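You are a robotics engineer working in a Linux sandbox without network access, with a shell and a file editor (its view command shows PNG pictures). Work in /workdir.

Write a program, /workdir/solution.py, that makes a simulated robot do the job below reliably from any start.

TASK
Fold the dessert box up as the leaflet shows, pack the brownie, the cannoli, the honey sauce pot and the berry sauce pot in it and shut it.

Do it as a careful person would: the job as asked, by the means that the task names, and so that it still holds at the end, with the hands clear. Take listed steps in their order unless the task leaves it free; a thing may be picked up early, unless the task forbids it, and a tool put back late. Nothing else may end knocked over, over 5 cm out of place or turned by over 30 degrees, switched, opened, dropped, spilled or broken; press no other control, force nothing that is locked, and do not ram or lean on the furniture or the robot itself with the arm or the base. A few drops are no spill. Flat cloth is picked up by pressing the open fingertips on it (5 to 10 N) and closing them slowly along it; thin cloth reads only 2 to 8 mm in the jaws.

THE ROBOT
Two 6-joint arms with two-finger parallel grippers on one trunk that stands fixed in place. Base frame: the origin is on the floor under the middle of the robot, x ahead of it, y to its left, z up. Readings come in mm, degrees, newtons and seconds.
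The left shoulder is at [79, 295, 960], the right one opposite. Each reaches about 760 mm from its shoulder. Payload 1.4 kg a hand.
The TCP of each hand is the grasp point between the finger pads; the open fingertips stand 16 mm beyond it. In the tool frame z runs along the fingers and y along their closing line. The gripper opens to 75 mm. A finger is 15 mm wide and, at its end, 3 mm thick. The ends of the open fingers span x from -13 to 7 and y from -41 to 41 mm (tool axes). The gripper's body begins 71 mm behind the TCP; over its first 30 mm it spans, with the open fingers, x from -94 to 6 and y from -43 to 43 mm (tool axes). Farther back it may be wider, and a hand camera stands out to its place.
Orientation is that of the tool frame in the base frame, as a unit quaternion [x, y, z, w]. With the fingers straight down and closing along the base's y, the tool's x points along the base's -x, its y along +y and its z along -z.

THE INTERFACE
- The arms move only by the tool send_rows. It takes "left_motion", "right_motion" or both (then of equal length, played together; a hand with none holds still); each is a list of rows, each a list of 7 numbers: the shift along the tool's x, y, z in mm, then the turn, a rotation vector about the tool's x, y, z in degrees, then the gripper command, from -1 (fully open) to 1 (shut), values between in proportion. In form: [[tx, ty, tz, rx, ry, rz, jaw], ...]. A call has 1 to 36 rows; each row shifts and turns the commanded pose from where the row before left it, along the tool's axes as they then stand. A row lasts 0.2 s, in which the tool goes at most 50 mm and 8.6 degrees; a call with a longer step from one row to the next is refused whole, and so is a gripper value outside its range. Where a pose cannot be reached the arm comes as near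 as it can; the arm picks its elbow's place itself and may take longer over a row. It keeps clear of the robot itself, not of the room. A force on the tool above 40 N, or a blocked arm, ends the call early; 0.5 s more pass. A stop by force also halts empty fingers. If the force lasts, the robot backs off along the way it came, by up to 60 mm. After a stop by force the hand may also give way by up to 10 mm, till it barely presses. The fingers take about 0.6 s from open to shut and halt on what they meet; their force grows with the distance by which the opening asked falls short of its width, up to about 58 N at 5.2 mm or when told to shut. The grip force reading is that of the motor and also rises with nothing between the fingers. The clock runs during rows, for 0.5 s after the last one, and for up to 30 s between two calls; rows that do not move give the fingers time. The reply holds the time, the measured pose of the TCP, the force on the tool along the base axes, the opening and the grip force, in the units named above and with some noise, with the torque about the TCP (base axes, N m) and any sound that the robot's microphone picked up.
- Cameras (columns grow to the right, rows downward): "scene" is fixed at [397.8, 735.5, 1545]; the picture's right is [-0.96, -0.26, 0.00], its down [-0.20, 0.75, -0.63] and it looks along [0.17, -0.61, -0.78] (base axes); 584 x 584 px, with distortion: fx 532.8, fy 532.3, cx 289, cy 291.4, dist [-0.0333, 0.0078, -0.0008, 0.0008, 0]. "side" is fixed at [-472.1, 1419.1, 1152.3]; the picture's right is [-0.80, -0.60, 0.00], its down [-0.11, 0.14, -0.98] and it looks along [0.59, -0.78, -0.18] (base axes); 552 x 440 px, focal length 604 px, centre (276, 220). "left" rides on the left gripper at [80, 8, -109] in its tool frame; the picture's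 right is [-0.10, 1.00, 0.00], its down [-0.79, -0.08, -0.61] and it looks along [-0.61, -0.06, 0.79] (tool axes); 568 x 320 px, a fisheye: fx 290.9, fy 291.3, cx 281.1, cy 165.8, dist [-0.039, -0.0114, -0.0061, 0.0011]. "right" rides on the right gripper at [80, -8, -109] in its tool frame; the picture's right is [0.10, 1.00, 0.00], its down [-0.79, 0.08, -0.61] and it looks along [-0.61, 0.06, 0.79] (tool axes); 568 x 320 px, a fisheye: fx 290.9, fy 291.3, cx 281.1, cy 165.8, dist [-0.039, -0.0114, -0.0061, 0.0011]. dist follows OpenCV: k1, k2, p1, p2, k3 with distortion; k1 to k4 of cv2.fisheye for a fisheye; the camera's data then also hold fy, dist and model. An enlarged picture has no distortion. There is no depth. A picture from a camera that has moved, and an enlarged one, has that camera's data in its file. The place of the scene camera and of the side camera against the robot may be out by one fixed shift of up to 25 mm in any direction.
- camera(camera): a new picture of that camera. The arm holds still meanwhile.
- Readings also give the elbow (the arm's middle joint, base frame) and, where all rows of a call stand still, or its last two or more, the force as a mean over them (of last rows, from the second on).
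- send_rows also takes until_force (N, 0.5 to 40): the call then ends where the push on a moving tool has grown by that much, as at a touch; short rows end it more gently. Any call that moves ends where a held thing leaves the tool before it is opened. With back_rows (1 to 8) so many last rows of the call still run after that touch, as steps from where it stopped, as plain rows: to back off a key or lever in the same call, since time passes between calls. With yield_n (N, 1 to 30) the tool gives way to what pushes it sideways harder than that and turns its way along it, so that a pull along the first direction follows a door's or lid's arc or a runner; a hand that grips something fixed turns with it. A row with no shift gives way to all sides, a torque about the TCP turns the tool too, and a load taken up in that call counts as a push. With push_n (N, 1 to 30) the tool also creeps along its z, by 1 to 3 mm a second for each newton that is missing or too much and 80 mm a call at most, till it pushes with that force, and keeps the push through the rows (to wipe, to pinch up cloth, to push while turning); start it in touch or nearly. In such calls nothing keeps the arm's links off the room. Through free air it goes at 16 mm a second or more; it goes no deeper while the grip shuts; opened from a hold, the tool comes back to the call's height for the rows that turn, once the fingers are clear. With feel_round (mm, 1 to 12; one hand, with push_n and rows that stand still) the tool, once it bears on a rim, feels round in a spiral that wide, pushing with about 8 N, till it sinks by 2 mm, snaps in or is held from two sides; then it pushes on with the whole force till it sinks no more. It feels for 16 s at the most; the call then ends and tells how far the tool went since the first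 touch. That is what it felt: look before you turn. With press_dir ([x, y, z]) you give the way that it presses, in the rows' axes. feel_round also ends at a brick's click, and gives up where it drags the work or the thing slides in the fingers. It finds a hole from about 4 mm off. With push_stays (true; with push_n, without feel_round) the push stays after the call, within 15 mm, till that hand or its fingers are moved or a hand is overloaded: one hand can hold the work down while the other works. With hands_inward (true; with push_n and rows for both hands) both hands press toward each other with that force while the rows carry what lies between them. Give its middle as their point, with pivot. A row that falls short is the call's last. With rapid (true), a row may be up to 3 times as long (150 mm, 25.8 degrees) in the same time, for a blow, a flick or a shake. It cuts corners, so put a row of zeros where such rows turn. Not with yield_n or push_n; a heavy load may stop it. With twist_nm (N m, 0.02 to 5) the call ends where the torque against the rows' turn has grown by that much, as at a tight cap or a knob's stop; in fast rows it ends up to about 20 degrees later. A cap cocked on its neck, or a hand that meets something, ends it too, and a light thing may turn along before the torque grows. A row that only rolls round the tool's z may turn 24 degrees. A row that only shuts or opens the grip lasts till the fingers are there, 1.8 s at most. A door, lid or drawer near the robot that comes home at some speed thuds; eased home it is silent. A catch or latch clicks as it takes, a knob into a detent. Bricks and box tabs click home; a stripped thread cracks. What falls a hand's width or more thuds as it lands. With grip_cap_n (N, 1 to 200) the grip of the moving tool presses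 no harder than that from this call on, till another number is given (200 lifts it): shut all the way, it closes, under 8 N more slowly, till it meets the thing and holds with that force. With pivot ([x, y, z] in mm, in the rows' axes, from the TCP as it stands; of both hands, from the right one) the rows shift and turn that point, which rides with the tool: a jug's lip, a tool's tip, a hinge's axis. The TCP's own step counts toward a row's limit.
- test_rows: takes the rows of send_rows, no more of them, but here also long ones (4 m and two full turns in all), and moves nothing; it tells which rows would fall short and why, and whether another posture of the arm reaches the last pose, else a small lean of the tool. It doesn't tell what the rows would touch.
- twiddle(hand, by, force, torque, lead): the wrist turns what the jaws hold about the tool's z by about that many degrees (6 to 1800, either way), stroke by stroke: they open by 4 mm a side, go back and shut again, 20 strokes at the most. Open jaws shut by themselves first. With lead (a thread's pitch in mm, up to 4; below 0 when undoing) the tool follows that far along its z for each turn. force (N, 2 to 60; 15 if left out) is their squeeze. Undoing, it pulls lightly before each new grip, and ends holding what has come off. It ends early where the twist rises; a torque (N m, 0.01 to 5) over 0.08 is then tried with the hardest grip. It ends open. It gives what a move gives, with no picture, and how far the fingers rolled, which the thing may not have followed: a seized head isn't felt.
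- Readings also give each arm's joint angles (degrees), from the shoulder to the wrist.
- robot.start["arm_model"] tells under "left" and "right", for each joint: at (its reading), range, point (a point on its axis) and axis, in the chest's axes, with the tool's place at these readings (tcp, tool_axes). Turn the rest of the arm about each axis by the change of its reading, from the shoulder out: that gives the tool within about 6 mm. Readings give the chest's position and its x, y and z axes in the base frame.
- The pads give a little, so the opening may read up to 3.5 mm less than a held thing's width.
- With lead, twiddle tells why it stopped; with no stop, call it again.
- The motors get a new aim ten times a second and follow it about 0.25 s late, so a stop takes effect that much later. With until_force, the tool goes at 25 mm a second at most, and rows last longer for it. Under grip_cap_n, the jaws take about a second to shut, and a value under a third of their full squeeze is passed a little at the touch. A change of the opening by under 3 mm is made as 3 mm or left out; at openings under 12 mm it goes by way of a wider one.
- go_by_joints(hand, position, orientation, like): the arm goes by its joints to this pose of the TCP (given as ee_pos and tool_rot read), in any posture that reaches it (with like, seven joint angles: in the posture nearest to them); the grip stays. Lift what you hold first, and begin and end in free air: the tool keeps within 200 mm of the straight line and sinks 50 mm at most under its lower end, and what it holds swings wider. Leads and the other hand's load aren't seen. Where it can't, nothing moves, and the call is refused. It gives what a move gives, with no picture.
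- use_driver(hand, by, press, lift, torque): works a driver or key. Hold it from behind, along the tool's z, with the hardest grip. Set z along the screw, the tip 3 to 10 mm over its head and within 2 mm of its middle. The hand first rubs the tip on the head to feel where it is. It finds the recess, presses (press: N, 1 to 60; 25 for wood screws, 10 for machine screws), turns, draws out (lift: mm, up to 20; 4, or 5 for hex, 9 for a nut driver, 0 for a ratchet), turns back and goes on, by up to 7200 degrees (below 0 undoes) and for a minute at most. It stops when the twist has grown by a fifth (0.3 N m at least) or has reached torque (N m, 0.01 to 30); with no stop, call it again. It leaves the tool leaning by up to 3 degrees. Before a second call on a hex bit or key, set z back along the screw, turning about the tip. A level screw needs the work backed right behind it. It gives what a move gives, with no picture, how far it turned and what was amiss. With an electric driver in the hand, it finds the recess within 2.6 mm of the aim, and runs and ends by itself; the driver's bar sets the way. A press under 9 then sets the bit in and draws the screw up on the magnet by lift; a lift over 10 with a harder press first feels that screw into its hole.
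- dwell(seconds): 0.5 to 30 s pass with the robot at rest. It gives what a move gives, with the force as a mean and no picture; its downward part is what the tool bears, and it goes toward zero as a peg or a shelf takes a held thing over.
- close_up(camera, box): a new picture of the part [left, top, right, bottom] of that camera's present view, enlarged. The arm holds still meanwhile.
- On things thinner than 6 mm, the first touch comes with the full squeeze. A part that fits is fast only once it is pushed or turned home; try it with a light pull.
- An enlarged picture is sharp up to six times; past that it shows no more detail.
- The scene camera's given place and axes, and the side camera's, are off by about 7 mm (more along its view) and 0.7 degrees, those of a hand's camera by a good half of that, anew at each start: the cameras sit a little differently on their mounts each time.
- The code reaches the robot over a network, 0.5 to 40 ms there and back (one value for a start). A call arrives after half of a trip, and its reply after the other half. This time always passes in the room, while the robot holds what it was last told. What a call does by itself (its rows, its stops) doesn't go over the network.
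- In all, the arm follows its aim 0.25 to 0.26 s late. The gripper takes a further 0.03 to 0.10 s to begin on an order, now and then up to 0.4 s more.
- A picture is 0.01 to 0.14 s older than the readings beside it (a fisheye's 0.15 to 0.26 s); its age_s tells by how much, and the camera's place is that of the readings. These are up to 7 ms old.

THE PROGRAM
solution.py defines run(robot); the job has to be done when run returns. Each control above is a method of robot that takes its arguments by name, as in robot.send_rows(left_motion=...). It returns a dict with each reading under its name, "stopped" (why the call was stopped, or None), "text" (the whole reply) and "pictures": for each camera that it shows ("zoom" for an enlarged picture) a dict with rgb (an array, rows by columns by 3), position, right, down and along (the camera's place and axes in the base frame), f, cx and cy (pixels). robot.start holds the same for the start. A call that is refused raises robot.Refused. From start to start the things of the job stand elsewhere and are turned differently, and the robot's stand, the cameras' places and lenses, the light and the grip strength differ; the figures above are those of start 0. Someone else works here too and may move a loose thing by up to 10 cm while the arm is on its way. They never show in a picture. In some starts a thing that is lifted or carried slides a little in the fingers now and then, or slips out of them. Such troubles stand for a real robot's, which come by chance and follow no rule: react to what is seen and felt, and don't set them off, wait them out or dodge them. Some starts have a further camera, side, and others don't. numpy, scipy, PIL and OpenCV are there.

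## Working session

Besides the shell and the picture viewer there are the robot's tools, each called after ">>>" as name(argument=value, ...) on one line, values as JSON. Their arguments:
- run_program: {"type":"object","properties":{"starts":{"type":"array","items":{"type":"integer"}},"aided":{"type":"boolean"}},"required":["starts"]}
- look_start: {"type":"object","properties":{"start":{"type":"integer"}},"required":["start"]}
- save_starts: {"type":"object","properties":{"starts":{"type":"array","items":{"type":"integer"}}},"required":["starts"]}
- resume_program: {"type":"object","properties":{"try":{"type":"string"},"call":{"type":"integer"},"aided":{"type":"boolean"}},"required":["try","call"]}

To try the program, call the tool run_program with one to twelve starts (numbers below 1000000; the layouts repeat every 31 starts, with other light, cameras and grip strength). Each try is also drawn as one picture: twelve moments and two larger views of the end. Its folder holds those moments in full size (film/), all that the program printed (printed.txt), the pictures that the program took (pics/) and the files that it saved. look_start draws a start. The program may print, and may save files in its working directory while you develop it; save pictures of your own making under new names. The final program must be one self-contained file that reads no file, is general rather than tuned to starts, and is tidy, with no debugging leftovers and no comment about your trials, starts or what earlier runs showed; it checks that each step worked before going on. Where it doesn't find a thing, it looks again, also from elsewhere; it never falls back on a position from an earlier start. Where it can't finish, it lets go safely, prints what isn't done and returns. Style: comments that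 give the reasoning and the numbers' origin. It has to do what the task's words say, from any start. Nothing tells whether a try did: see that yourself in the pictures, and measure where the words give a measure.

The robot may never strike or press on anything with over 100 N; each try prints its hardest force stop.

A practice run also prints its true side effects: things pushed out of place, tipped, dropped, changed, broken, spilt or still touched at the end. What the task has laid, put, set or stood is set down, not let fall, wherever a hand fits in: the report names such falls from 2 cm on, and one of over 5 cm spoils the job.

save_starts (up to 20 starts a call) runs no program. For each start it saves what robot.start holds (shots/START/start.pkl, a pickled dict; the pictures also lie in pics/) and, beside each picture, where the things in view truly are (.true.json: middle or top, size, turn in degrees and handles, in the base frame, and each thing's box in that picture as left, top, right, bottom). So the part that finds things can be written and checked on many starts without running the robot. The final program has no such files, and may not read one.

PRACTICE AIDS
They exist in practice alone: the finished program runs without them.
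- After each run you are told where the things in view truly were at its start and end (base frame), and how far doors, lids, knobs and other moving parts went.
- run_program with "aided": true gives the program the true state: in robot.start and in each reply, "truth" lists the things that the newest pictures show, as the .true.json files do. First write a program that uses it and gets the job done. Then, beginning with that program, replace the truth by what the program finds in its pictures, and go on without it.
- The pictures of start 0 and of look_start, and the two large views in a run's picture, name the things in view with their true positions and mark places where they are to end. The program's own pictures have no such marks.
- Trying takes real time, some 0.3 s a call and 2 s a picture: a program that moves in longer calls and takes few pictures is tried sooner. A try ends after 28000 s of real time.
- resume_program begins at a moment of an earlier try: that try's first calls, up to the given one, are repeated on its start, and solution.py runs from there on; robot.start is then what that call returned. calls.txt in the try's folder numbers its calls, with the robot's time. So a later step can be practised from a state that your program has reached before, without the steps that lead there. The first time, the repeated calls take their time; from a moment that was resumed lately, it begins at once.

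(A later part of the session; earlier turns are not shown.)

```bash
cd /workdir; cat dev/c0_core.py
```

```text
from itertools import product

import cv2
import numpy as np
from scipy.ndimage import map_coordinates
from scipy.optimize import least_squares
from scipy.sparse.csgraph import dijkstra
from scipy.spatial.distance import cdist

X, Y, Z = np.eye(3)
TABLE = 740.0      # height of the table top; the hands are calibrated against what lies on it
CARD = 2.8         # thickness of the board


class Failed(Exception):
    """A step could not be brought to its end."""


# ---------------------------------------------------------------- geometry

def unit(v):
    v = np.asarray(v, float)
    return v / np.linalg.norm(v)


def cross(a, b):
    a, b = np.asarray(a, float), np.asarray(b, float)
    return a[..., [1, 2, 0]] * b[..., [2, 0, 1]] - a[..., [2, 0, 1]] * b[..., [1, 2, 0]]


def turn(w):
    """Rotation matrix of a rotation vector in degrees."""
    return cv2.Rodrigues(np.radians(np.asarray(w, float)))[0]


def rot(axis, deg):
    return turn(unit(axis) * deg)


def rotvec(R):
    """Rotation vector in degrees of a rotation matrix."""
    v = np.array([R[2, 1] - R[1, 2], R[0, 2] - R[2, 0], R[1, 0] - R[0, 1]]) / 2
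    s, c = np.sqrt(v @ v), (np.trace(R) - 1) / 2
    if s < 1e-6:
        return np.degrees(v if c > 0 else cv2.Rodrigues(R)[0].ravel())
    return np.degrees(v * np.arctan2(s, c) / s)


def from_quat(q):
    x, y, z, w = unit(q)
    return np.array([[1 - 2 * (y * y + z * z), 2 * (x * y - z * w), 2 * (x * z + y * w)],
                     [2 * (x * y + z * w), 1 - 2 * (x * x + z * z), 2 * (y * z - x * w)],
                     [2 * (x * z - y * w), 2 * (y * z + x * w), 1 - 2 * (x * x + y * y)]])


def axes(z, x):
    """Tool orientation with the fingers along z and their straight edge towards x."""
    z, x = unit(z), np.asarray(x, float)
    x = unit(x - z * (x @ z))
    return np.column_stack([x, cross(z, x), z])


def sin(deg):
    return np.sin(np.radians(deg))


def cos(deg):
    return np.cos(np.radians(deg))


def azimuth(v):
    return np.degrees(np.arctan2(v[1], v[0]))


DOWN = axes(-Z, -X)


# ---------------------------------------------------------------- arms

JOINTS = [0, 1, 3, 4, 5, 6]     # the readings list seven joints, of which the third is fixed
TIP = 16.0                      # the fingertips stand this far beyond the TCP
# A joint rests short of its aim by friction / stiffness (degrees); the aim leads it by as much.
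SLACK = np.array([0.3, 1.6, 0.95, 1.2, 0.95, 1.0])
# Stiffness of the joints (N m / rad), from how far they give under a known push.
STIFF = np.array([80, 80, 80, 10, 10, 10.0])
MOST_LEAD = 15  # degrees; from about 20 on the robot takes the arm for blocked
FLEX = 0.1      # the links give by this share more, which the motors' readings do not show
# Unknown errors of an arm and their likely size: six joint zeros (degrees), shift (mm) and turn
# of the whole arm against the table, shift and turn of the camera on its mount.
ERRORS = np.array([2, 2, 2, 3, 3, 3, 15, 15, 10, .7, .7, 2, 3, 3, 3, .4, .4, .4])


class Arm:
    """Kinematics of one arm. Poses are those of the point midway between the fingertips."""

    def __init__(self, name, start):
        self.name = name
        model = start['arm_model'][name]
        chest, origin = np.array(start['chest axes']).T, np.array(start['chest position'])
        self.at = np.array(model['at'])[JOINTS]
        self.limits = np.array(model['range'])[JOINTS]
        self.points = np.array(model['point'])[JOINTS] @ chest.T + origin
        self.axes = np.array([unit(chest @ a) for a in np.array(model['axis'])[JOINTS]])
        tool = chest @ np.array(model['tool_axes']).T
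        self.R0 = axes(tool[:, 2], tool[:, 0])
        self.p0 = chest @ model['tcp'] + origin + TIP * self.R0[:, 2]
        self.errors = np.zeros(len(ERRORS))
        self.read(start)
        camera, (p, R) = View(start['pictures'][name]), self.reading
        self.mount = R.T @ (camera.p - p), R.T @ camera.R
        self.aim = self.reading         # the commanded pose, which the rows shift and turn
        self.goal = self.q.copy()       # where the joints are meant to be
        self.way = np.zeros(6)          # the way each joint last went
        self.trim = np.zeros(6)         # what the readings have shown to be missing in the aim
        self.force = np.zeros(6)
        self.gap = self.width
        self.lost = False               # whether the robot has changed the commanded pose

    def read(self, reply):
        R = from_quat(reply[self.name + '_tool_rot'])
        self.reading = np.array(reply[self.name + '_ee_pos']) + TIP * R[:, 2], R
        self.q = np.array(reply[self.name + '_joint angles'], float)[JOINTS]
        self.width = reply[self.name + '_grip_width']
        self.felt = np.array(reply[self.name + '_force'])

    def chain(self, q):
        """Pose as the robot reckons it, with each joint's place and axis."""
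        R, t = np.eye(3), np.zeros(3)
        P, A = np.zeros((6, 3)), np.zeros((6, 3))
        for i in range(6):
            P[i], A[i] = R @ self.points[i] + t, R @ self.axes[i]
            R = R @ turn(self.axes[i] * (q[i] - self.at[i]))
            t = P[i] - R @ self.points[i]
        return R @ self.p0 + t, R @ self.R0, P, A

    def true(self, q, errors=None):
        """The same with the calibrated errors put in."""
        e = self.errors if errors is None else errors
        p, R, P, A = self.chain(q + e[:6])
        W, middle = turn(e[9:12]), np.array([400, 100, TABLE])
        shift = middle + e[6:9] - W @ middle
        return W @ p + shift, W @ R, P @ W.T + shift, A @ W.T

    def pose(self):
        return self.true(self.q - FLEX * self.lead(self.q, self.force))[:2]

    def missing(self):
        """The further force that would bring the fingertips from where they are to their goal."""
        p, _, P, A = self.true(self.goal)
        J = cross(A, p - P).T
        return np.linalg.solve(J / (1000 * STIFF) @ J.T + 0.3 * np.eye(3), p - self.pose()[0])

    def solve(self, p, R, q, errors=None):
        """Joint readings that put the fingertips at (p, R), or None if out of range."""
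        q = np.array(q, float)
        for _ in range(25):
            p0, R0, P, A = self.true(q, errors)
            miss = np.r_[p - p0, 200 * np.radians(rotvec(R @ R0.T))]
            if np.abs(miss).max() < 0.05:
                return q
            J = np.vstack([cross(A, p0 - P).T, 200 * A.T])
            step = np.degrees(np.linalg.solve(J.T @ J + 25 * np.eye(6), J.T @ miss))
            q = np.clip(q + step * min(1, 25 / np.abs(step).max()), *self.limits.T)
        return None

    def room(self, q):
        """Degrees left to the nearest joint limit; the stretched elbow counts as one."""
        return min((q - self.limits[:, 0]).min(), (self.limits[:, 1] - q).min(), q[2] - 22)

    def lead(self, q, force):
        """How far the aim must lie beyond the joints for the fingertips to exert this force (N) and
        moment (N mm)."""
        p, _, P, A = self.true(q)
        return np.degrees((cross(A, p - P) @ force[:3] + A @ force[3:]) / 1000 / STIFF)

    def trace(self, path, speed):
        """Joint goals, one for each row, through the poses (p, R[, gap[, force]]) of a path."""
        q, gap, force = self.goal, self.gap, self.force
        p, R = self.true(q)[:2]
        steps = []
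        for pose in path:
            p1, R1 = np.asarray(pose[0], float), pose[1]
            gap1 = gap if len(pose) < 3 or pose[2] is None else pose[2]
            force1 = np.r_[pose[3] if len(pose) > 3 else [], np.zeros(6)][:6]
            w = rotvec(R1 @ R.T)
            n = int(np.ceil(max(np.linalg.norm(p1 - p) / (0.2 * speed), np.linalg.norm(w) / min(7, speed / 12),
                                np.linalg.norm((force1 - force)[:3]) / 5, 1e-6)))
            for t in np.arange(1, n + 1) / n:
                q = self.solve(p + t * (p1 - p), turn(t * w) @ R, q)
                if q is None:
                    raise Failed('the %s arm does not reach %s' % (self.name, np.round(p1)))
                steps.append((q, gap1, force + t * (force1 - force)))
            p, R, gap, force = p1, R1, gap1, force1
        return steps

    def rows(self, steps):
        """Rows that lead the joints to these goals against their friction."""
        rows = []
        for q, gap, force in steps:
            change = q - self.goal
            way = np.where(np.abs(change) > 0.08, np.sign(change), self.way)
            self.trim[way != self.way] = 0
            self.goal, self.way, self.gap, self.force = q, way, gap, force
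            lead = (1 + FLEX) * self.lead(q, force)
            aim = q + way * SLACK + self.trim + lead * min(1, MOST_LEAD / (np.linalg.norm(lead) + 1e-6))
            p1, R1 = self.chain(np.clip(aim, self.limits[:, 0] + 2, self.limits[:, 1] - 2))[:2]
            p, R = self.aim
            shift, w = (p1 - TIP * R1[:, 2]) - (p - TIP * R[:, 2]), rotvec(R.T @ R1)
            n = int(np.ceil(max(np.linalg.norm(shift) / 49, np.linalg.norm(w) / 8.5, 1e-6)))
            for i in range(n):
                rows.append([float(v) for v in (*(R @ turn(w * i / n)).T @ shift / n, *w / n,
                                                np.clip(1 - gap / 37.5, -1, 1))])
            self.aim = p1, R1
        return rows


class Rig:
    """The robot: moves the arms along paths and takes pictures."""

    def __init__(self, robot):
        self.robot = robot
        self.left, self.right = Arm('left', robot.start), Arm('right', robot.start)
        self.arms = (self.left, self.right)
        self.reply = robot.start
        self.clicks = 0

    def other(self, arm):
        return self.right if arm is self.left else self.left

    def send(self, rows, **options):
        count = max(map(len, rows.values()))
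        rows = {a: r + [[0.0] * 6 + r[-1][6:]] * (count - len(r)) for a, r in rows.items()}
        for i in range(0, count, 36):
            self.reply = self.robot.send_rows(**{a.name + '_motion': r[i:i + 36] for a, r in rows.items()},
                                              **options)
            self.clicks += self.reply['text'].count('click')
            note(self)
            for arm in self.arms:
                arm.read(self.reply)
            short = [arm for arm in rows if arm.name + ' hand out of reach' in self.reply['text']]
            if self.reply['stopped'] or short:
                for arm in rows:     # the commanded pose is then about the measured one
                    arm.aim, arm.goal, arm.lost = arm.reading, arm.q.copy(), True
                    arm.way, arm.trim, arm.force = np.zeros(6), np.zeros(6), np.zeros(6)
                return False
        return True

    def regain(self, arm):
        """Command the pose that the hand has, so that the commanded pose is known again."""
        reply, name = self.reply, arm.name
        try:
            self.reply = self.robot.go_by_joints(hand=name, position=reply[name + '_ee_pos'],
                                                 orientation=reply[name + '_tool_rot'],
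                                                 like=reply[name + '_joint angles'])
        except self.robot.Refused:
            return
        arm.aim, arm.goal, arm.way, arm.lost = arm.reading, arm.q.copy(), np.zeros(6), False
        arm.read(self.reply)

    def move(self, paths, speed=200, wait=0, **options):
        """Play a path for each of the arms given; wait adds rows at rest."""
        steps = {arm: arm.trace(path, speed) for arm, path in paths.items()}
        return self.send({arm: arm.rows(s + s[-1:] * wait) for arm, s in steps.items()}, **options)

    def push(self, arm, paths, speed=100, most=26):
        """Play paths against a spring: each makes up for the force that the last one lacked."""
        extra = np.zeros(6)
        for path in paths:
            path = [(p, R, gap, force + extra) for p, R, gap, force in path]
            path = [(p, R, gap, force * min(1, most / (np.linalg.norm(force[:3]) + 1e-6))) for p, R, gap, force in path]
            if not self.move({arm: path}, speed):
                return False
            extra[:3] += 0.7 * arm.missing()
            trace(arm, extra)
        return True

    def swing(self, arm, goals, gap=None, wait=0):
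        """Go through these joint readings in straight lines in joint space."""
        line = [arm.goal]
        for q in goals:
            n = 1
            while True:     # as few rows as keep each within the robot's limits
                leg = [line[-1] + (q - line[-1]) * t for t in np.arange(n + 1) / n]
                poses = [arm.chain(v)[:2] for v in leg]
                worst = max(max(np.linalg.norm(b[0] - a[0]) / 45, np.linalg.norm(rotvec(b[1] @ a[1].T)) / 8)
                            for a, b in zip(poses, poses[1:]))
                if worst <= 1:
                    break
                n = max(n + 1, int(n * worst))
            line += leg[1:]
        gap = arm.gap if gap is None else gap
        return self.send({arm: arm.rows([(v, gap, np.zeros(6)) for v in line[1:] + line[-1:] * wait])})

    def settle(self, arms, within=1.5, rounds=3):
        """Work the joints that rest off their goal closer to it. Only for hands in free air."""
        for _ in range(rounds):
            off = [a for a in arms if np.linalg.norm(a.true(a.goal)[0] - a.pose()[0]) > within]
            if not off:
                return
            for arm in off:
                miss = arm.goal - arm.q
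                way = np.where(np.abs(miss) > 0.15, np.sign(miss), arm.way)
                arm.trim = np.clip(np.where(way == arm.way, arm.trim + 0.8 * miss, 0), -1.5, 1.5)
                arm.way = way
            self.send({a: a.rows([(a.goal, a.gap, a.force)]) for a in off})

    def look(self, arm):
        """A picture from this hand's camera, with what is needed to place it."""
        return hand_view(arm, self.robot.camera(camera=arm.name)['pictures'][arm.name])


# ---------------------------------------------------------------- cameras

class View:
    """A picture with the place of its camera; the columns of R are right, down and along."""

    def __init__(self, picture):
        self.rgb = picture['rgb']
        self.p = np.array(picture['position'], float)
        self.R = np.column_stack([picture[k] for k in ('right', 'down', 'along')]).astype(float)
        self.f = np.array([picture['f'], picture.get('fy', picture['f'])])
        self.centre = np.array([picture['cx'], picture['cy']])
        self.dist = picture.get('dist')
        self.fisheye = picture.get('model') == 'fisheye'
        self.smooth = cv2.GaussianBlur(self.rgb.astype(np.float32), (0, 0), 0.7)

    def project(self, points, place=None):
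        p, R = place or (self.p, self.R)
        x, y, z = np.moveaxis((points - p) @ R, -1, 0)
        k = self.dist
        if self.fisheye:
            r = np.hypot(x, y) + 1e-9
            t = np.arctan2(r, z)
            t2 = np.minimum(t, 1.3) ** 2
            s = t * (1 + t2 * (k[0] + t2 * (k[1] + t2 * (k[2] + t2 * k[3])))) / r
            a, b = x * s, y * s
        else:
            z = np.maximum(z, 1e-3)
            a, b = x / z, y / z
            if k is not None:
                r2 = np.minimum(a * a + b * b, 1.5)
                g = 1 + r2 * (k[0] + r2 * (k[1] + r2 * k[4]))
                a, b = (a * g + 2 * k[2] * a * b + k[3] * (r2 + 2 * a * a),
                        b * g + k[2] * (r2 + 2 * b * b) + 2 * k[3] * a * b)
        return np.stack([a, b], -1) * self.f + self.centre

    def inside(self, pixels, margin=3):
        size = np.array(self.rgb.shape[1::-1])
        return ((pixels > margin) & (pixels < size - 1 - margin)).all(-1)

    def colours(self, pixels):
        return np.stack([map_coordinates(self.smooth[..., k], [pixels[..., 1], pixels[..., 0]], order=1)
                         for k in range(3)], -1)


def hand_view(arm, picture):
    view = View(picture)
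    R = view.R @ arm.mount[1].T      # the camera's given place tells where the hand was read to be
    view.arm, view.q = arm, arm.solve(view.p - R @ arm.mount[0], R, arm.q, np.zeros(len(ERRORS)))
    if view.q is None:
        view.q = arm.q.copy()
    view.p, view.R = camera_place(view, arm.errors)
    return view


def camera_place(view, errors):
    p, R = view.arm.true(view.q, errors)[:2]
    return p + R @ (view.arm.mount[0] + errors[12:15]), R @ turn(errors[15:18]) @ view.arm.mount[1]


# ---------------------------------------------------------------- clearance

def hand_balls(gap, side):
    """Balls (x, y, z, radius) that fill the hand, from the fingertips, in tool axes."""
    balls = []
    for s in (-1, 1):
        y = gap / 2
        balls += [(x, s * (y + dy), z, r) for x, dy, z, r in (
            (4, 2, -2, 2.5), (-3, 2, -2, 2.5), (3, 3, -14, 4), (-14, 3, -14, 4), (1, 5, -30, 6), (-13, 5, -30, 6),
            (-27, 5, -30, 6), (-1, 9, -47, 8), (-21, 9, -47, 8), (-41, 9, -47, 8),
            (-5, 14, -67, 12), (-31, 14, -67, 12), (-57, 14, -69, 12), (-84, 14, -74, 10))]
        balls += [(x, s * 30, -93, 15) for x in (-8, -44, -80)]
    balls += [(-8, 0, -93, 15), (-88, 0, -103, 20), (-44, 0, -120, 31), (-44, 0, -155, 31),
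              (10, 4 * side, -148, 7), (35, 5 * side, -146, 7), (60, 6 * side, -143, 7), (90, 8 * side, -138, 21)]
    return np.array(balls, float)


def arm_balls(arm, q, gap):
    """Centres and radii of balls that fill the hand, the wrist and the forearm."""
    p, R, P, A = arm.true(q)
    hand = hand_balls(gap, np.sign(arm.points[0, 1]))
    wrist = P[4] + A[4] * ((P[5] - P[4]) @ A[4])     # where the last two axes meet
    link = [(wrist, 33), (wrist + 0.9 * (P[4] - wrist), 33), (P[3] + 12 * A[3], 35), (P[3] - 12 * A[3], 35)]
    link += [(P[3] + t * (P[2] - P[3]), 32) for t in (0.25, 0.5, 0.75)] + [(P[2], 50)]
    return (np.vstack([hand[:, :3] @ R.T + p, [c for c, _ in link]]), np.r_[hand[:, 3], [r for _, r in link]])


def between(a, b):
    """Least distance between two sets of balls."""
    return (np.linalg.norm(a[0][:, None] - b[0], axis=2) - a[1][:, None] - b[1]).min()
```

```bash
cd /workdir; cat dev/c1_flat.py dev/c2_box.py dev/c3_plan.py
```

```text
# ---------------------------------------------------------------- the flat blank

# Box frame: origin on the table under the middle of the floor, x towards the lid, y to the left.
# Left half of the cut outline in mm, measured in enlarged pictures; only the stretches with
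# bare table beside them.
RIM = [[(-129.5, 11), (-129.5, 101)], [(-127.7, 103), (-126.5, 135.6), (-112.4, 160.8), (-70.3, 160.8)],
       [(-61.4, 171.3), (-59.4, 239.4), (-47.5, 239.4)], [(-18.8, 239.4), (18.8, 239.4)],
       [(47.5, 239.4), (59.4, 239.4), (61.4, 171.3)],
       [(70.3, 160.8), (112.4, 160.8), (126.5, 135.6), (127.7, 107)],
       [(139.6, 111.9), (151.5, 125.7), (168.3, 138.6), (185.1, 148), (226.7, 148), (249, 94)],
       [(256.4, 88.1), (292, 88.1)], [(314.8, 65.3), (314.8, 0)]]


def rim_points(step=6):
    """Points along the outline on the card's upper face, and the outward direction at each."""
    points, normals = [], []
    for line in RIM:
        for a, b in zip(np.array(line[:-1]), np.array(line[1:])):
            n, t = max(1, int(np.linalg.norm(b - a) / step)), unit(b - a)
            for i in range(n):
                x, y = a + (b - a) * (i + 0.5) / n
                points += [(x, y, CARD), (x, -y, CARD)]
                normals += [(-t[1], t[0], 0), (-t[1], -t[0], 0)]
    return np.array(points), np.array(normals)


class Place:
    """Where the box stands on the table."""

    def __init__(self, x, y, yaw):
        self.xya = np.array([x, y, yaw], float)
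        self.p, self.R = np.array([x, y, TABLE]), rot(Z, yaw)

    def __call__(self, points):
        return np.asarray(points, float) @ self.R.T + self.p

    def local(self, points):
        return (np.asarray(points, float) - self.p) @ self.R


def find_rim(view, points, normals, reach):
    """Look across each model point for the step from pale card to the bluer table."""
    pixels = view.project(points)
    along = view.project(points + cross(normals, Z)) - pixels
    across = along[:, ::-1] * [-1, 1] / np.linalg.norm(along, axis=1)[:, None]
    across *= np.sign((across * (view.project(points + normals) - pixels)).sum(1))[:, None]
    s = np.arange(-reach - 2, reach + 2.01, 0.5)
    colour = view.colours(pixels[:, None] + across[:, None] * s[:, None])
    inner, outer = colour[:, :-8], colour[:, 8:]
    tint = lambda c: np.log((c[..., 2] + 5) / (c[..., 0] + 5))
    step = (colour[:, 2:-6, 0] - colour[:, 6:-2, 0]) * (
        (inner.min(-1) > 70) & (tint(inner) < 0.2) & (tint(outer) > np.maximum(tint(inner) + 0.12, 0.05)))
    i, k = np.arange(len(points)), np.clip(step.argmax(1), 1, step.shape[1] - 2)
    a, b, c = step[i, k - 1], step[i, k], step[i, k + 1]
    fine = np.where((a > 0) & (c > 0), 0.25 * (a - c) / (a - 2 * b + c - 1e-6), 0)
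    found = pixels + across * (s[4:-4][k] + np.clip(fine, -0.5, 0.5))[:, None]
    return found, across, (b > 15) & view.inside(pixels, 4)


def fit_camera(view, box, reaches=(25, 16, 8, 4, 3), doubt=(10, 4)):
    """Move the camera till the blank's outline lies on the picture; keeps the points that agree."""
    points, normals = rim_points()
    points, normals = box(points), normals @ box.R.T
    p0, R0, x = view.p, view.R, np.zeros(6)
    for reach in reaches:
        found, across, ok = find_rim(view, points, normals, reach)

        def misses(x):
            pixels = view.project(points[ok], (p0 + x[:3], turn(x[3:]) @ R0))
            return np.r_[((pixels - found[ok]) * across[ok]).sum(1), x / np.repeat(doubt, 3)]
        fit = least_squares(misses, x, loss='cauchy', f_scale=max(0.5, reach / 5))
        x = fit.x
        view.p, view.R = p0 + x[:3], turn(x[3:]) @ R0
    seen = ok.sum()
    ok[ok] = np.abs(fit.fun[:-6]) < 1
    view.rim = points[ok], found[ok], across[ok]
    return ok.sum() > max(40, 0.8 * seen)


def calibrate(arm, views):
    """Find the arm's errors from its pictures of the blank."""
    def misses(errors):
        out = [errors / ERRORS]
        for view in views:
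            points, found, across = view.rim
            miss = ((view.project(points, camera_place(view, errors)) - found) * across).sum(1)
            out.append(miss * np.sqrt(12 / len(miss)))     # play in the joints: a picture is worth 12 points
        return np.concatenate(out)
    fit = least_squares(misses, arm.errors, x_scale=ERRORS)
    arm.errors = fit.x
    return np.sqrt((fit.fun[len(ERRORS):] ** 2).sum() / 12 / len(views))


def parked(arm):
    """A pose out of the other arm's way and out of the view of the box."""
    side = np.sign(arm.points[0, 1])
    return np.array([270, side * 430, TABLE + 200]), rot(Z, side * 20) @ DOWN


def survey(rig, arm, box, count=6):
    """Look at the blank in postures as unlike as can be, and calibrate the arm by these pictures."""
    rng = np.random.default_rng(0)
    heading = np.degrees(np.arctan2(*(box.p - arm.points[0])[1::-1]))
    options = []
    for _ in range(150):
        R = rot(Z, heading) @ turn([rng.uniform(-30, 30), rng.uniform(-40, 15), 0]) @ rot(Z, rng.uniform(-85, 85)) @ DOWN
        sight = R @ [-0.61, 0, 0.79]     # the hand camera's line of sight
        camera = box([rng.uniform(-40, 80), rng.uniform(-100, 100), 0]) - sight * rng.uniform(260, 330)
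        p = camera - R @ [80, 0, -109 - TIP]
        if p[2] < TABLE + 90 or camera[2] < TABLE + 130 or not 230 < p[0] < box.p[0] + 120 or sight[2] > -0.55:
            continue
        q = arm.solve(p, R, arm.goal)
        if q is not None and arm.room(q) > 8:
            options.append(q)
    chosen = [min(options, key=lambda q: np.abs(q - arm.goal).max())]
    while len(chosen) < count:
        chosen.append(max(options, key=lambda q: min(np.linalg.norm((q - c) * [1, 1, 1, 1, 1, 0.6]) for c in chosen)))
    views = []
    while chosen:
        q = chosen.pop(int(np.argmin([np.abs(q - arm.goal).max() for q in chosen])))
        rig.swing(arm, [q], wait=2)
        view = rig.look(arm)
        if fit_camera(view, box, (25, 16, 8, 4, 3) if len(views) < 2 else (10, 5, 3)):
            views.append(view)
            miss = calibrate(arm, views)
    print(arm.name, len(views), round(miss, 2), arm.errors)
    rig.swing(arm, [arm.solve(*parked(arm), arm.goal)])
    arm.views = views


# ---------------------------------------------------------------- the box as it is folded

SIDES = {'left': 1, 'right': -1}


def mirrored(half):
    return half + [(x, -y) for x, y in half[::-1]]


# Each panel: its parent, a point of its crease, the way it lies from there, its outline when flat.
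PANELS = {'floor': (None, None, None, mirrored([(-64, 103), (64, 103)])),
          'front': ('floor', (-64, 0), -X, mirrored([(-129.5, 100), (-64, 100)])),
          'back': ('floor', (64, 0), X, mirrored([(64, 100), (128, 100)])),
          'lid': ('back', (128, 0), X, mirrored([(128, 92.5), (254, 92.5)])),
          'flap': ('lid', (254, 0), X, mirrored([(254, 88), (292, 88), (314.8, 65.3)]))}
for name, s in SIDES.items():
    ear = [(68, 100), (70.3, 160.8), (112.4, 160.8), (126.5, 135.6), (127.7, 100)]
    for key, parent, crease, outline in (
            ('front ear', 'front', 100, [(-x, y) for x, y in ear]), ('back ear', 'back', 100, ear),
            ('outer', 'floor', 103, [(-66, 103), (-66, 168), (66, 168), (66, 103)]),
            ('top', name + ' outer', 168, [(-62, 168), (-62, 175), (62, 175), (62, 168)]),
            ('inner', name + ' top', 175, [(-61.4, 175), (-59.4, 239.4), (59.4, 239.4), (61.4, 175)]),
            ('wing', 'lid', 92, [(133, 92), (139.6, 111.9), (151.5, 125.7), (185.1, 148), (226.7, 148), (249, 92)])):
        PANELS[name + ' ' + key] = parent, (0, s * crease), s * Y, [(x, s * y) for x, y in outline]


class Box(Place):
    """The box: its place and the angle of each crease (0 flat, 90 folded)."""

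    def __init__(self, x, y, yaw, angles=None):
        super().__init__(x, y, yaw)
        self.angles = dict(angles or dict.fromkeys(PANELS, 0.0))

    def folded(self, angles):
        return Box(*self.xya, {**self.angles, **angles})

    def frame(self, name):
        """Turn and shift that take a point of the flat blank to its place on this panel."""
        parent, crease, outward, _ = PANELS[name]
        if parent is None:
            return self.R, self.p
        R, t = self.frame(parent)
        crease, fold = np.array([*crease, CARD / 2]), rot(cross(outward, Z), self.angles[name])
        return R @ fold, t + R @ (crease - fold @ crease)

    def on(self, name, point):
        R, t = self.frame(name)
        return np.asarray(point, float) @ R.T + t

    def pose(self, point, R, gap, finger=None, force=(0, 0, 0), jaw=None):
        """A step of a path, from the box frame: the point is that of the fingertip that lies
        towards `finger` (else the middle), which presses with `force`."""
        point, force = np.asarray(point, float), np.asarray(force, float)
        offset = np.zeros(3) if finger is None else R[:, 1] * np.sign(R[:, 1] @ finger) * gap / 2
        return (self(point - offset), self.R @ R, gap if jaw is None else jaw,
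                np.r_[self.R @ force, self.R @ cross(offset, force)])

    def tip(self, arm, finger=None):
        """Where that fingertip is read to be, in the box frame."""
        p, R = arm.pose()
        side = 0 if finger is None else np.sign(R[:, 1] @ self.R @ finger)
        return self.local(p + side * R[:, 1] * arm.width / 2)

    def distance(self, points, names):
        """Distance of each point from the nearest of these panels."""
        best = np.full(len(points), np.inf)
        for name in names:
            R, t = self.frame(name)
            flat, a = (points - t) @ R, np.array(PANELS[name][3], float)
            edge, to = np.roll(a, -1, 0) - a, flat[:, None, :2] - a
            along = np.clip((to * edge).sum(2) / (edge * edge).sum(1), 0, 1)
            beside = np.linalg.norm(to - along[..., None] * edge, axis=2).min(1)
            side = edge[:, 0] * to[..., 1] - edge[:, 1] * to[..., 0]
            beside[(side >= 0).all(1) | (side <= 0).all(1)] = 0
            best = np.minimum(best, np.hypot(beside, flat[:, 2] - CARD / 2) - CARD / 2)
        return best


# ---------------------------------------------------------------- planning

ARM_GAP = 22     # the robot's own check between the arms is this much wider than my balls at worst


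class Sweep:
    """All the balls of an arm along its way, given as (joint readings, gap, ...) steps."""

    def __init__(self, arm, steps):
        balls = [arm_balls(arm, step[0], step[1]) for step in steps]
        self.centres, self.radii = np.vstack([b[0] for b in balls]), np.concatenate([b[1] for b in balls])
        self.room = min(arm.room(step[0]) for step in steps)

    def to_arm(self, other):
        return (cdist(self.centres, other.centres) - self.radii[:, None] - other.radii).min() - ARM_GAP

    def to_box(self, boxes, panels=PANELS, thicker=0):
        """Clearance from these panels; balls up to radius `thicker` (the fingers' ends) may touch."""
        use = self.radii > thicker
        return min((box.distance(self.centres[use], panels) - self.radii[use]).min() for box in boxes)

    def to_room(self, above=0):
        """Clearance of the hand's body from the table, and of all from the robot's shelf."""
        x, _, z = self.centres.T
        shelf = np.hypot(np.maximum(x - 160, 0), np.maximum(np.abs(z - 832) - 33, 0)) - 12
        table = np.where((self.radii > 9) | (above > 0), z - TABLE - above, np.inf)
        return (np.minimum(shelf, table) - self.radii).min()


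def resting(arm):
    return Sweep(arm, [(arm.goal, arm.gap)])


def reach(arm, p, R):
    """Joint readings for a pose, or None."""
    away = p - arm.points[0]
    for roll in (50, -50):
        seed = np.array([0, 30, 85, 60, 90, roll], float)
        seed[0] = arm.at[0] + np.sign(arm.axes[0, 2]) * (azimuth(away) - azimuth(arm.points[3] - arm.points[0]))
        q = arm.solve(p, R, seed)
        if q is not None:
            return q


def follow(arm, path):
    """Steps (joint readings, gap) at the poses of a path, or None where one is out of reach."""
    steps = []
    for p, R, gap, *_ in path:
        q = arm.solve(p, R, steps[-1][0]) if steps else reach(arm, p, R)
        if q is None:
            return None
        steps.append((q, max(gap, 0)))
    return steps


def travel(rig, arm, pose, box, gap=None):
    """Bring a hand through free air to a pose, round the box and the other arm."""
    gap = (pose[2] if len(pose) > 2 else arm.gap) if gap is None else gap
    q, idle = reach(arm, *pose[:2]), rig.other(arm)
    if q is None:
        raise Failed('the %s arm does not reach %s' % (arm.name, np.round(pose[0])))
    if not idle.force.any() and Sweep(arm, [(q, gap)]).to_arm(resting(idle)) < 10:
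        park(rig, idle, box)
    other = resting(idle)
    if arm.lost:
        rig.regain(arm)

    def clearance(line):
        sweep = Sweep(arm, [(v, g) for v in line for g in {arm.gap, gap}])
        return min(sweep.to_arm(other) + 15, sweep.to_box([box]), sweep.to_room(20) + 10)
    nodes = [arm.goal, q, reach(arm, *parked(arm))]
    for end in nodes[:2]:
        p, R = arm.true(end)[:2]
        home = unit((arm.points[0] - p) * [1, 1, 0])
        side = Y * np.sign(arm.points[0, 1])
        for shift in (-70 * R[:, 2], 70 * Z, 150 * Z, 100 * Z + 90 * home, 190 * Z + 90 * home, 100 * Z + 130 * side):
            nodes.append(arm.solve(p + shift, R, end))
    nodes = [n for n in nodes if n is not None]
    slack = [min(25, clearance([n])) for n in nodes]
    length = cdist(*[np.array(nodes) * [8, 7, 5, 3, 3, 2]] * 2)     # roughly mm at the hand
    cost, checked = length + 30, set()
    while True:     # shortest route; its legs are looked at only when they are wanted
        before = dijkstra(cost, indices=1, return_predecessors=True)[1]
        route = [0]
        while route[-1] != 1:
            route.append(before[route[-1]])
        legs = [leg for leg in zip(route, route[1:]) if leg not in checked]
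        if not legs:
            break
        for i, j in legs:
            t = np.linspace(0, 1, int(length[i, j] / 25) + 3)[1:-1]
            wanted = np.interp(t, [0, 0.3, 0.7, 1], [slack[i] if i < 2 else 25, 22, 22, slack[j] if j < 2 else 25])
            line = nodes[i] + t[:, None] * (nodes[j] - nodes[i])
            short = max(min(w, 22) - 3 - clearance([v]) for w, v in zip(wanted, line))
            cost[i, j] = cost[j, i] = length[i, j] + 30 + 100 * max(short, 0)
            checked |= {(i, j), (j, i)}
    rig.swing(arm, [nodes[i] for i in route[1:]], gap)


def park(rig, arm, box):
    if np.linalg.norm(arm.true(arm.goal)[0] - parked(arm)[0]) > 5:
        travel(rig, arm, parked(arm), box)


def leaning(towards, tilt, roll):
    """Tool orientation whose fingers point down and by `tilt` to this azimuth; unrolled, the
    camera is on the side that the fingers point away from."""
    return rot(Z, towards) @ rot(Y, -tilt) @ rot(Z, roll) @ DOWN


def plan_hold(arm, box, points, work, boxes):
    """The best way to press on the floor, at one of these points, clear of the other arm's work."""
    best = -np.inf, None, None
    for rank, point in enumerate(points):
        point = np.array([*point, CARD])
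        heading = azimuth(box(point) - arm.points[0]) - box.xya[2]
        for tilt, aside, roll in product((15, 28, 40), (0, -35, 35), (0, -45, 45, -90, 90)):
            R = leaning(heading + aside, tilt, roll)
            q = reach(arm, *box.pose(point, R, 0)[:2])
            if q is None:
                continue
            sweep = Sweep(arm, [(q, 0)])
            price = 1.5 * rank + tilt / 20 + abs(aside) / 35
            score = min(25, 2 * (sweep.room - 6), sweep.to_room())
            if score - price > best[0]:
                score = min(score, sweep.to_arm(work))
            if score - price > best[0]:
                score = min(score, sweep.to_box(boxes, list(PANELS)[1:], 4) + 10)
            if score - price > best[0] and arm.solve(box(point + [0, 0, 50]), box.R @ R, q) is not None:
                best = score - price, point, R
    return best


def hold(rig, arm, box, point, R, force=20):
    """Press the floor on the table with the shut fingers."""
    travel(rig, arm, box.pose(point + 45 * Z, R, 0), box)
    rig.move({arm: [box.pose(point + 14 * Z, R, 0)]}, 120)
    point = point - 0.8 * (box.tip(arm) - point) * [1, 1, 0]     # make up for what the soft joints missed
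    press = force * unit(0.4 * R[:, 2] - 0.6 * Z)     # partly along the fingers, as the wrist is weak across them
    rig.move({arm: [box.pose(point, R, 0), box.pose(point, R, 0, None, press)]}, 70)


def lift_off(rig, arm, height=45):
    p, R = arm.true(arm.goal)[:2]
    rig.move({arm: [(p, R), (p + height * Z, R)]}, 200)
```

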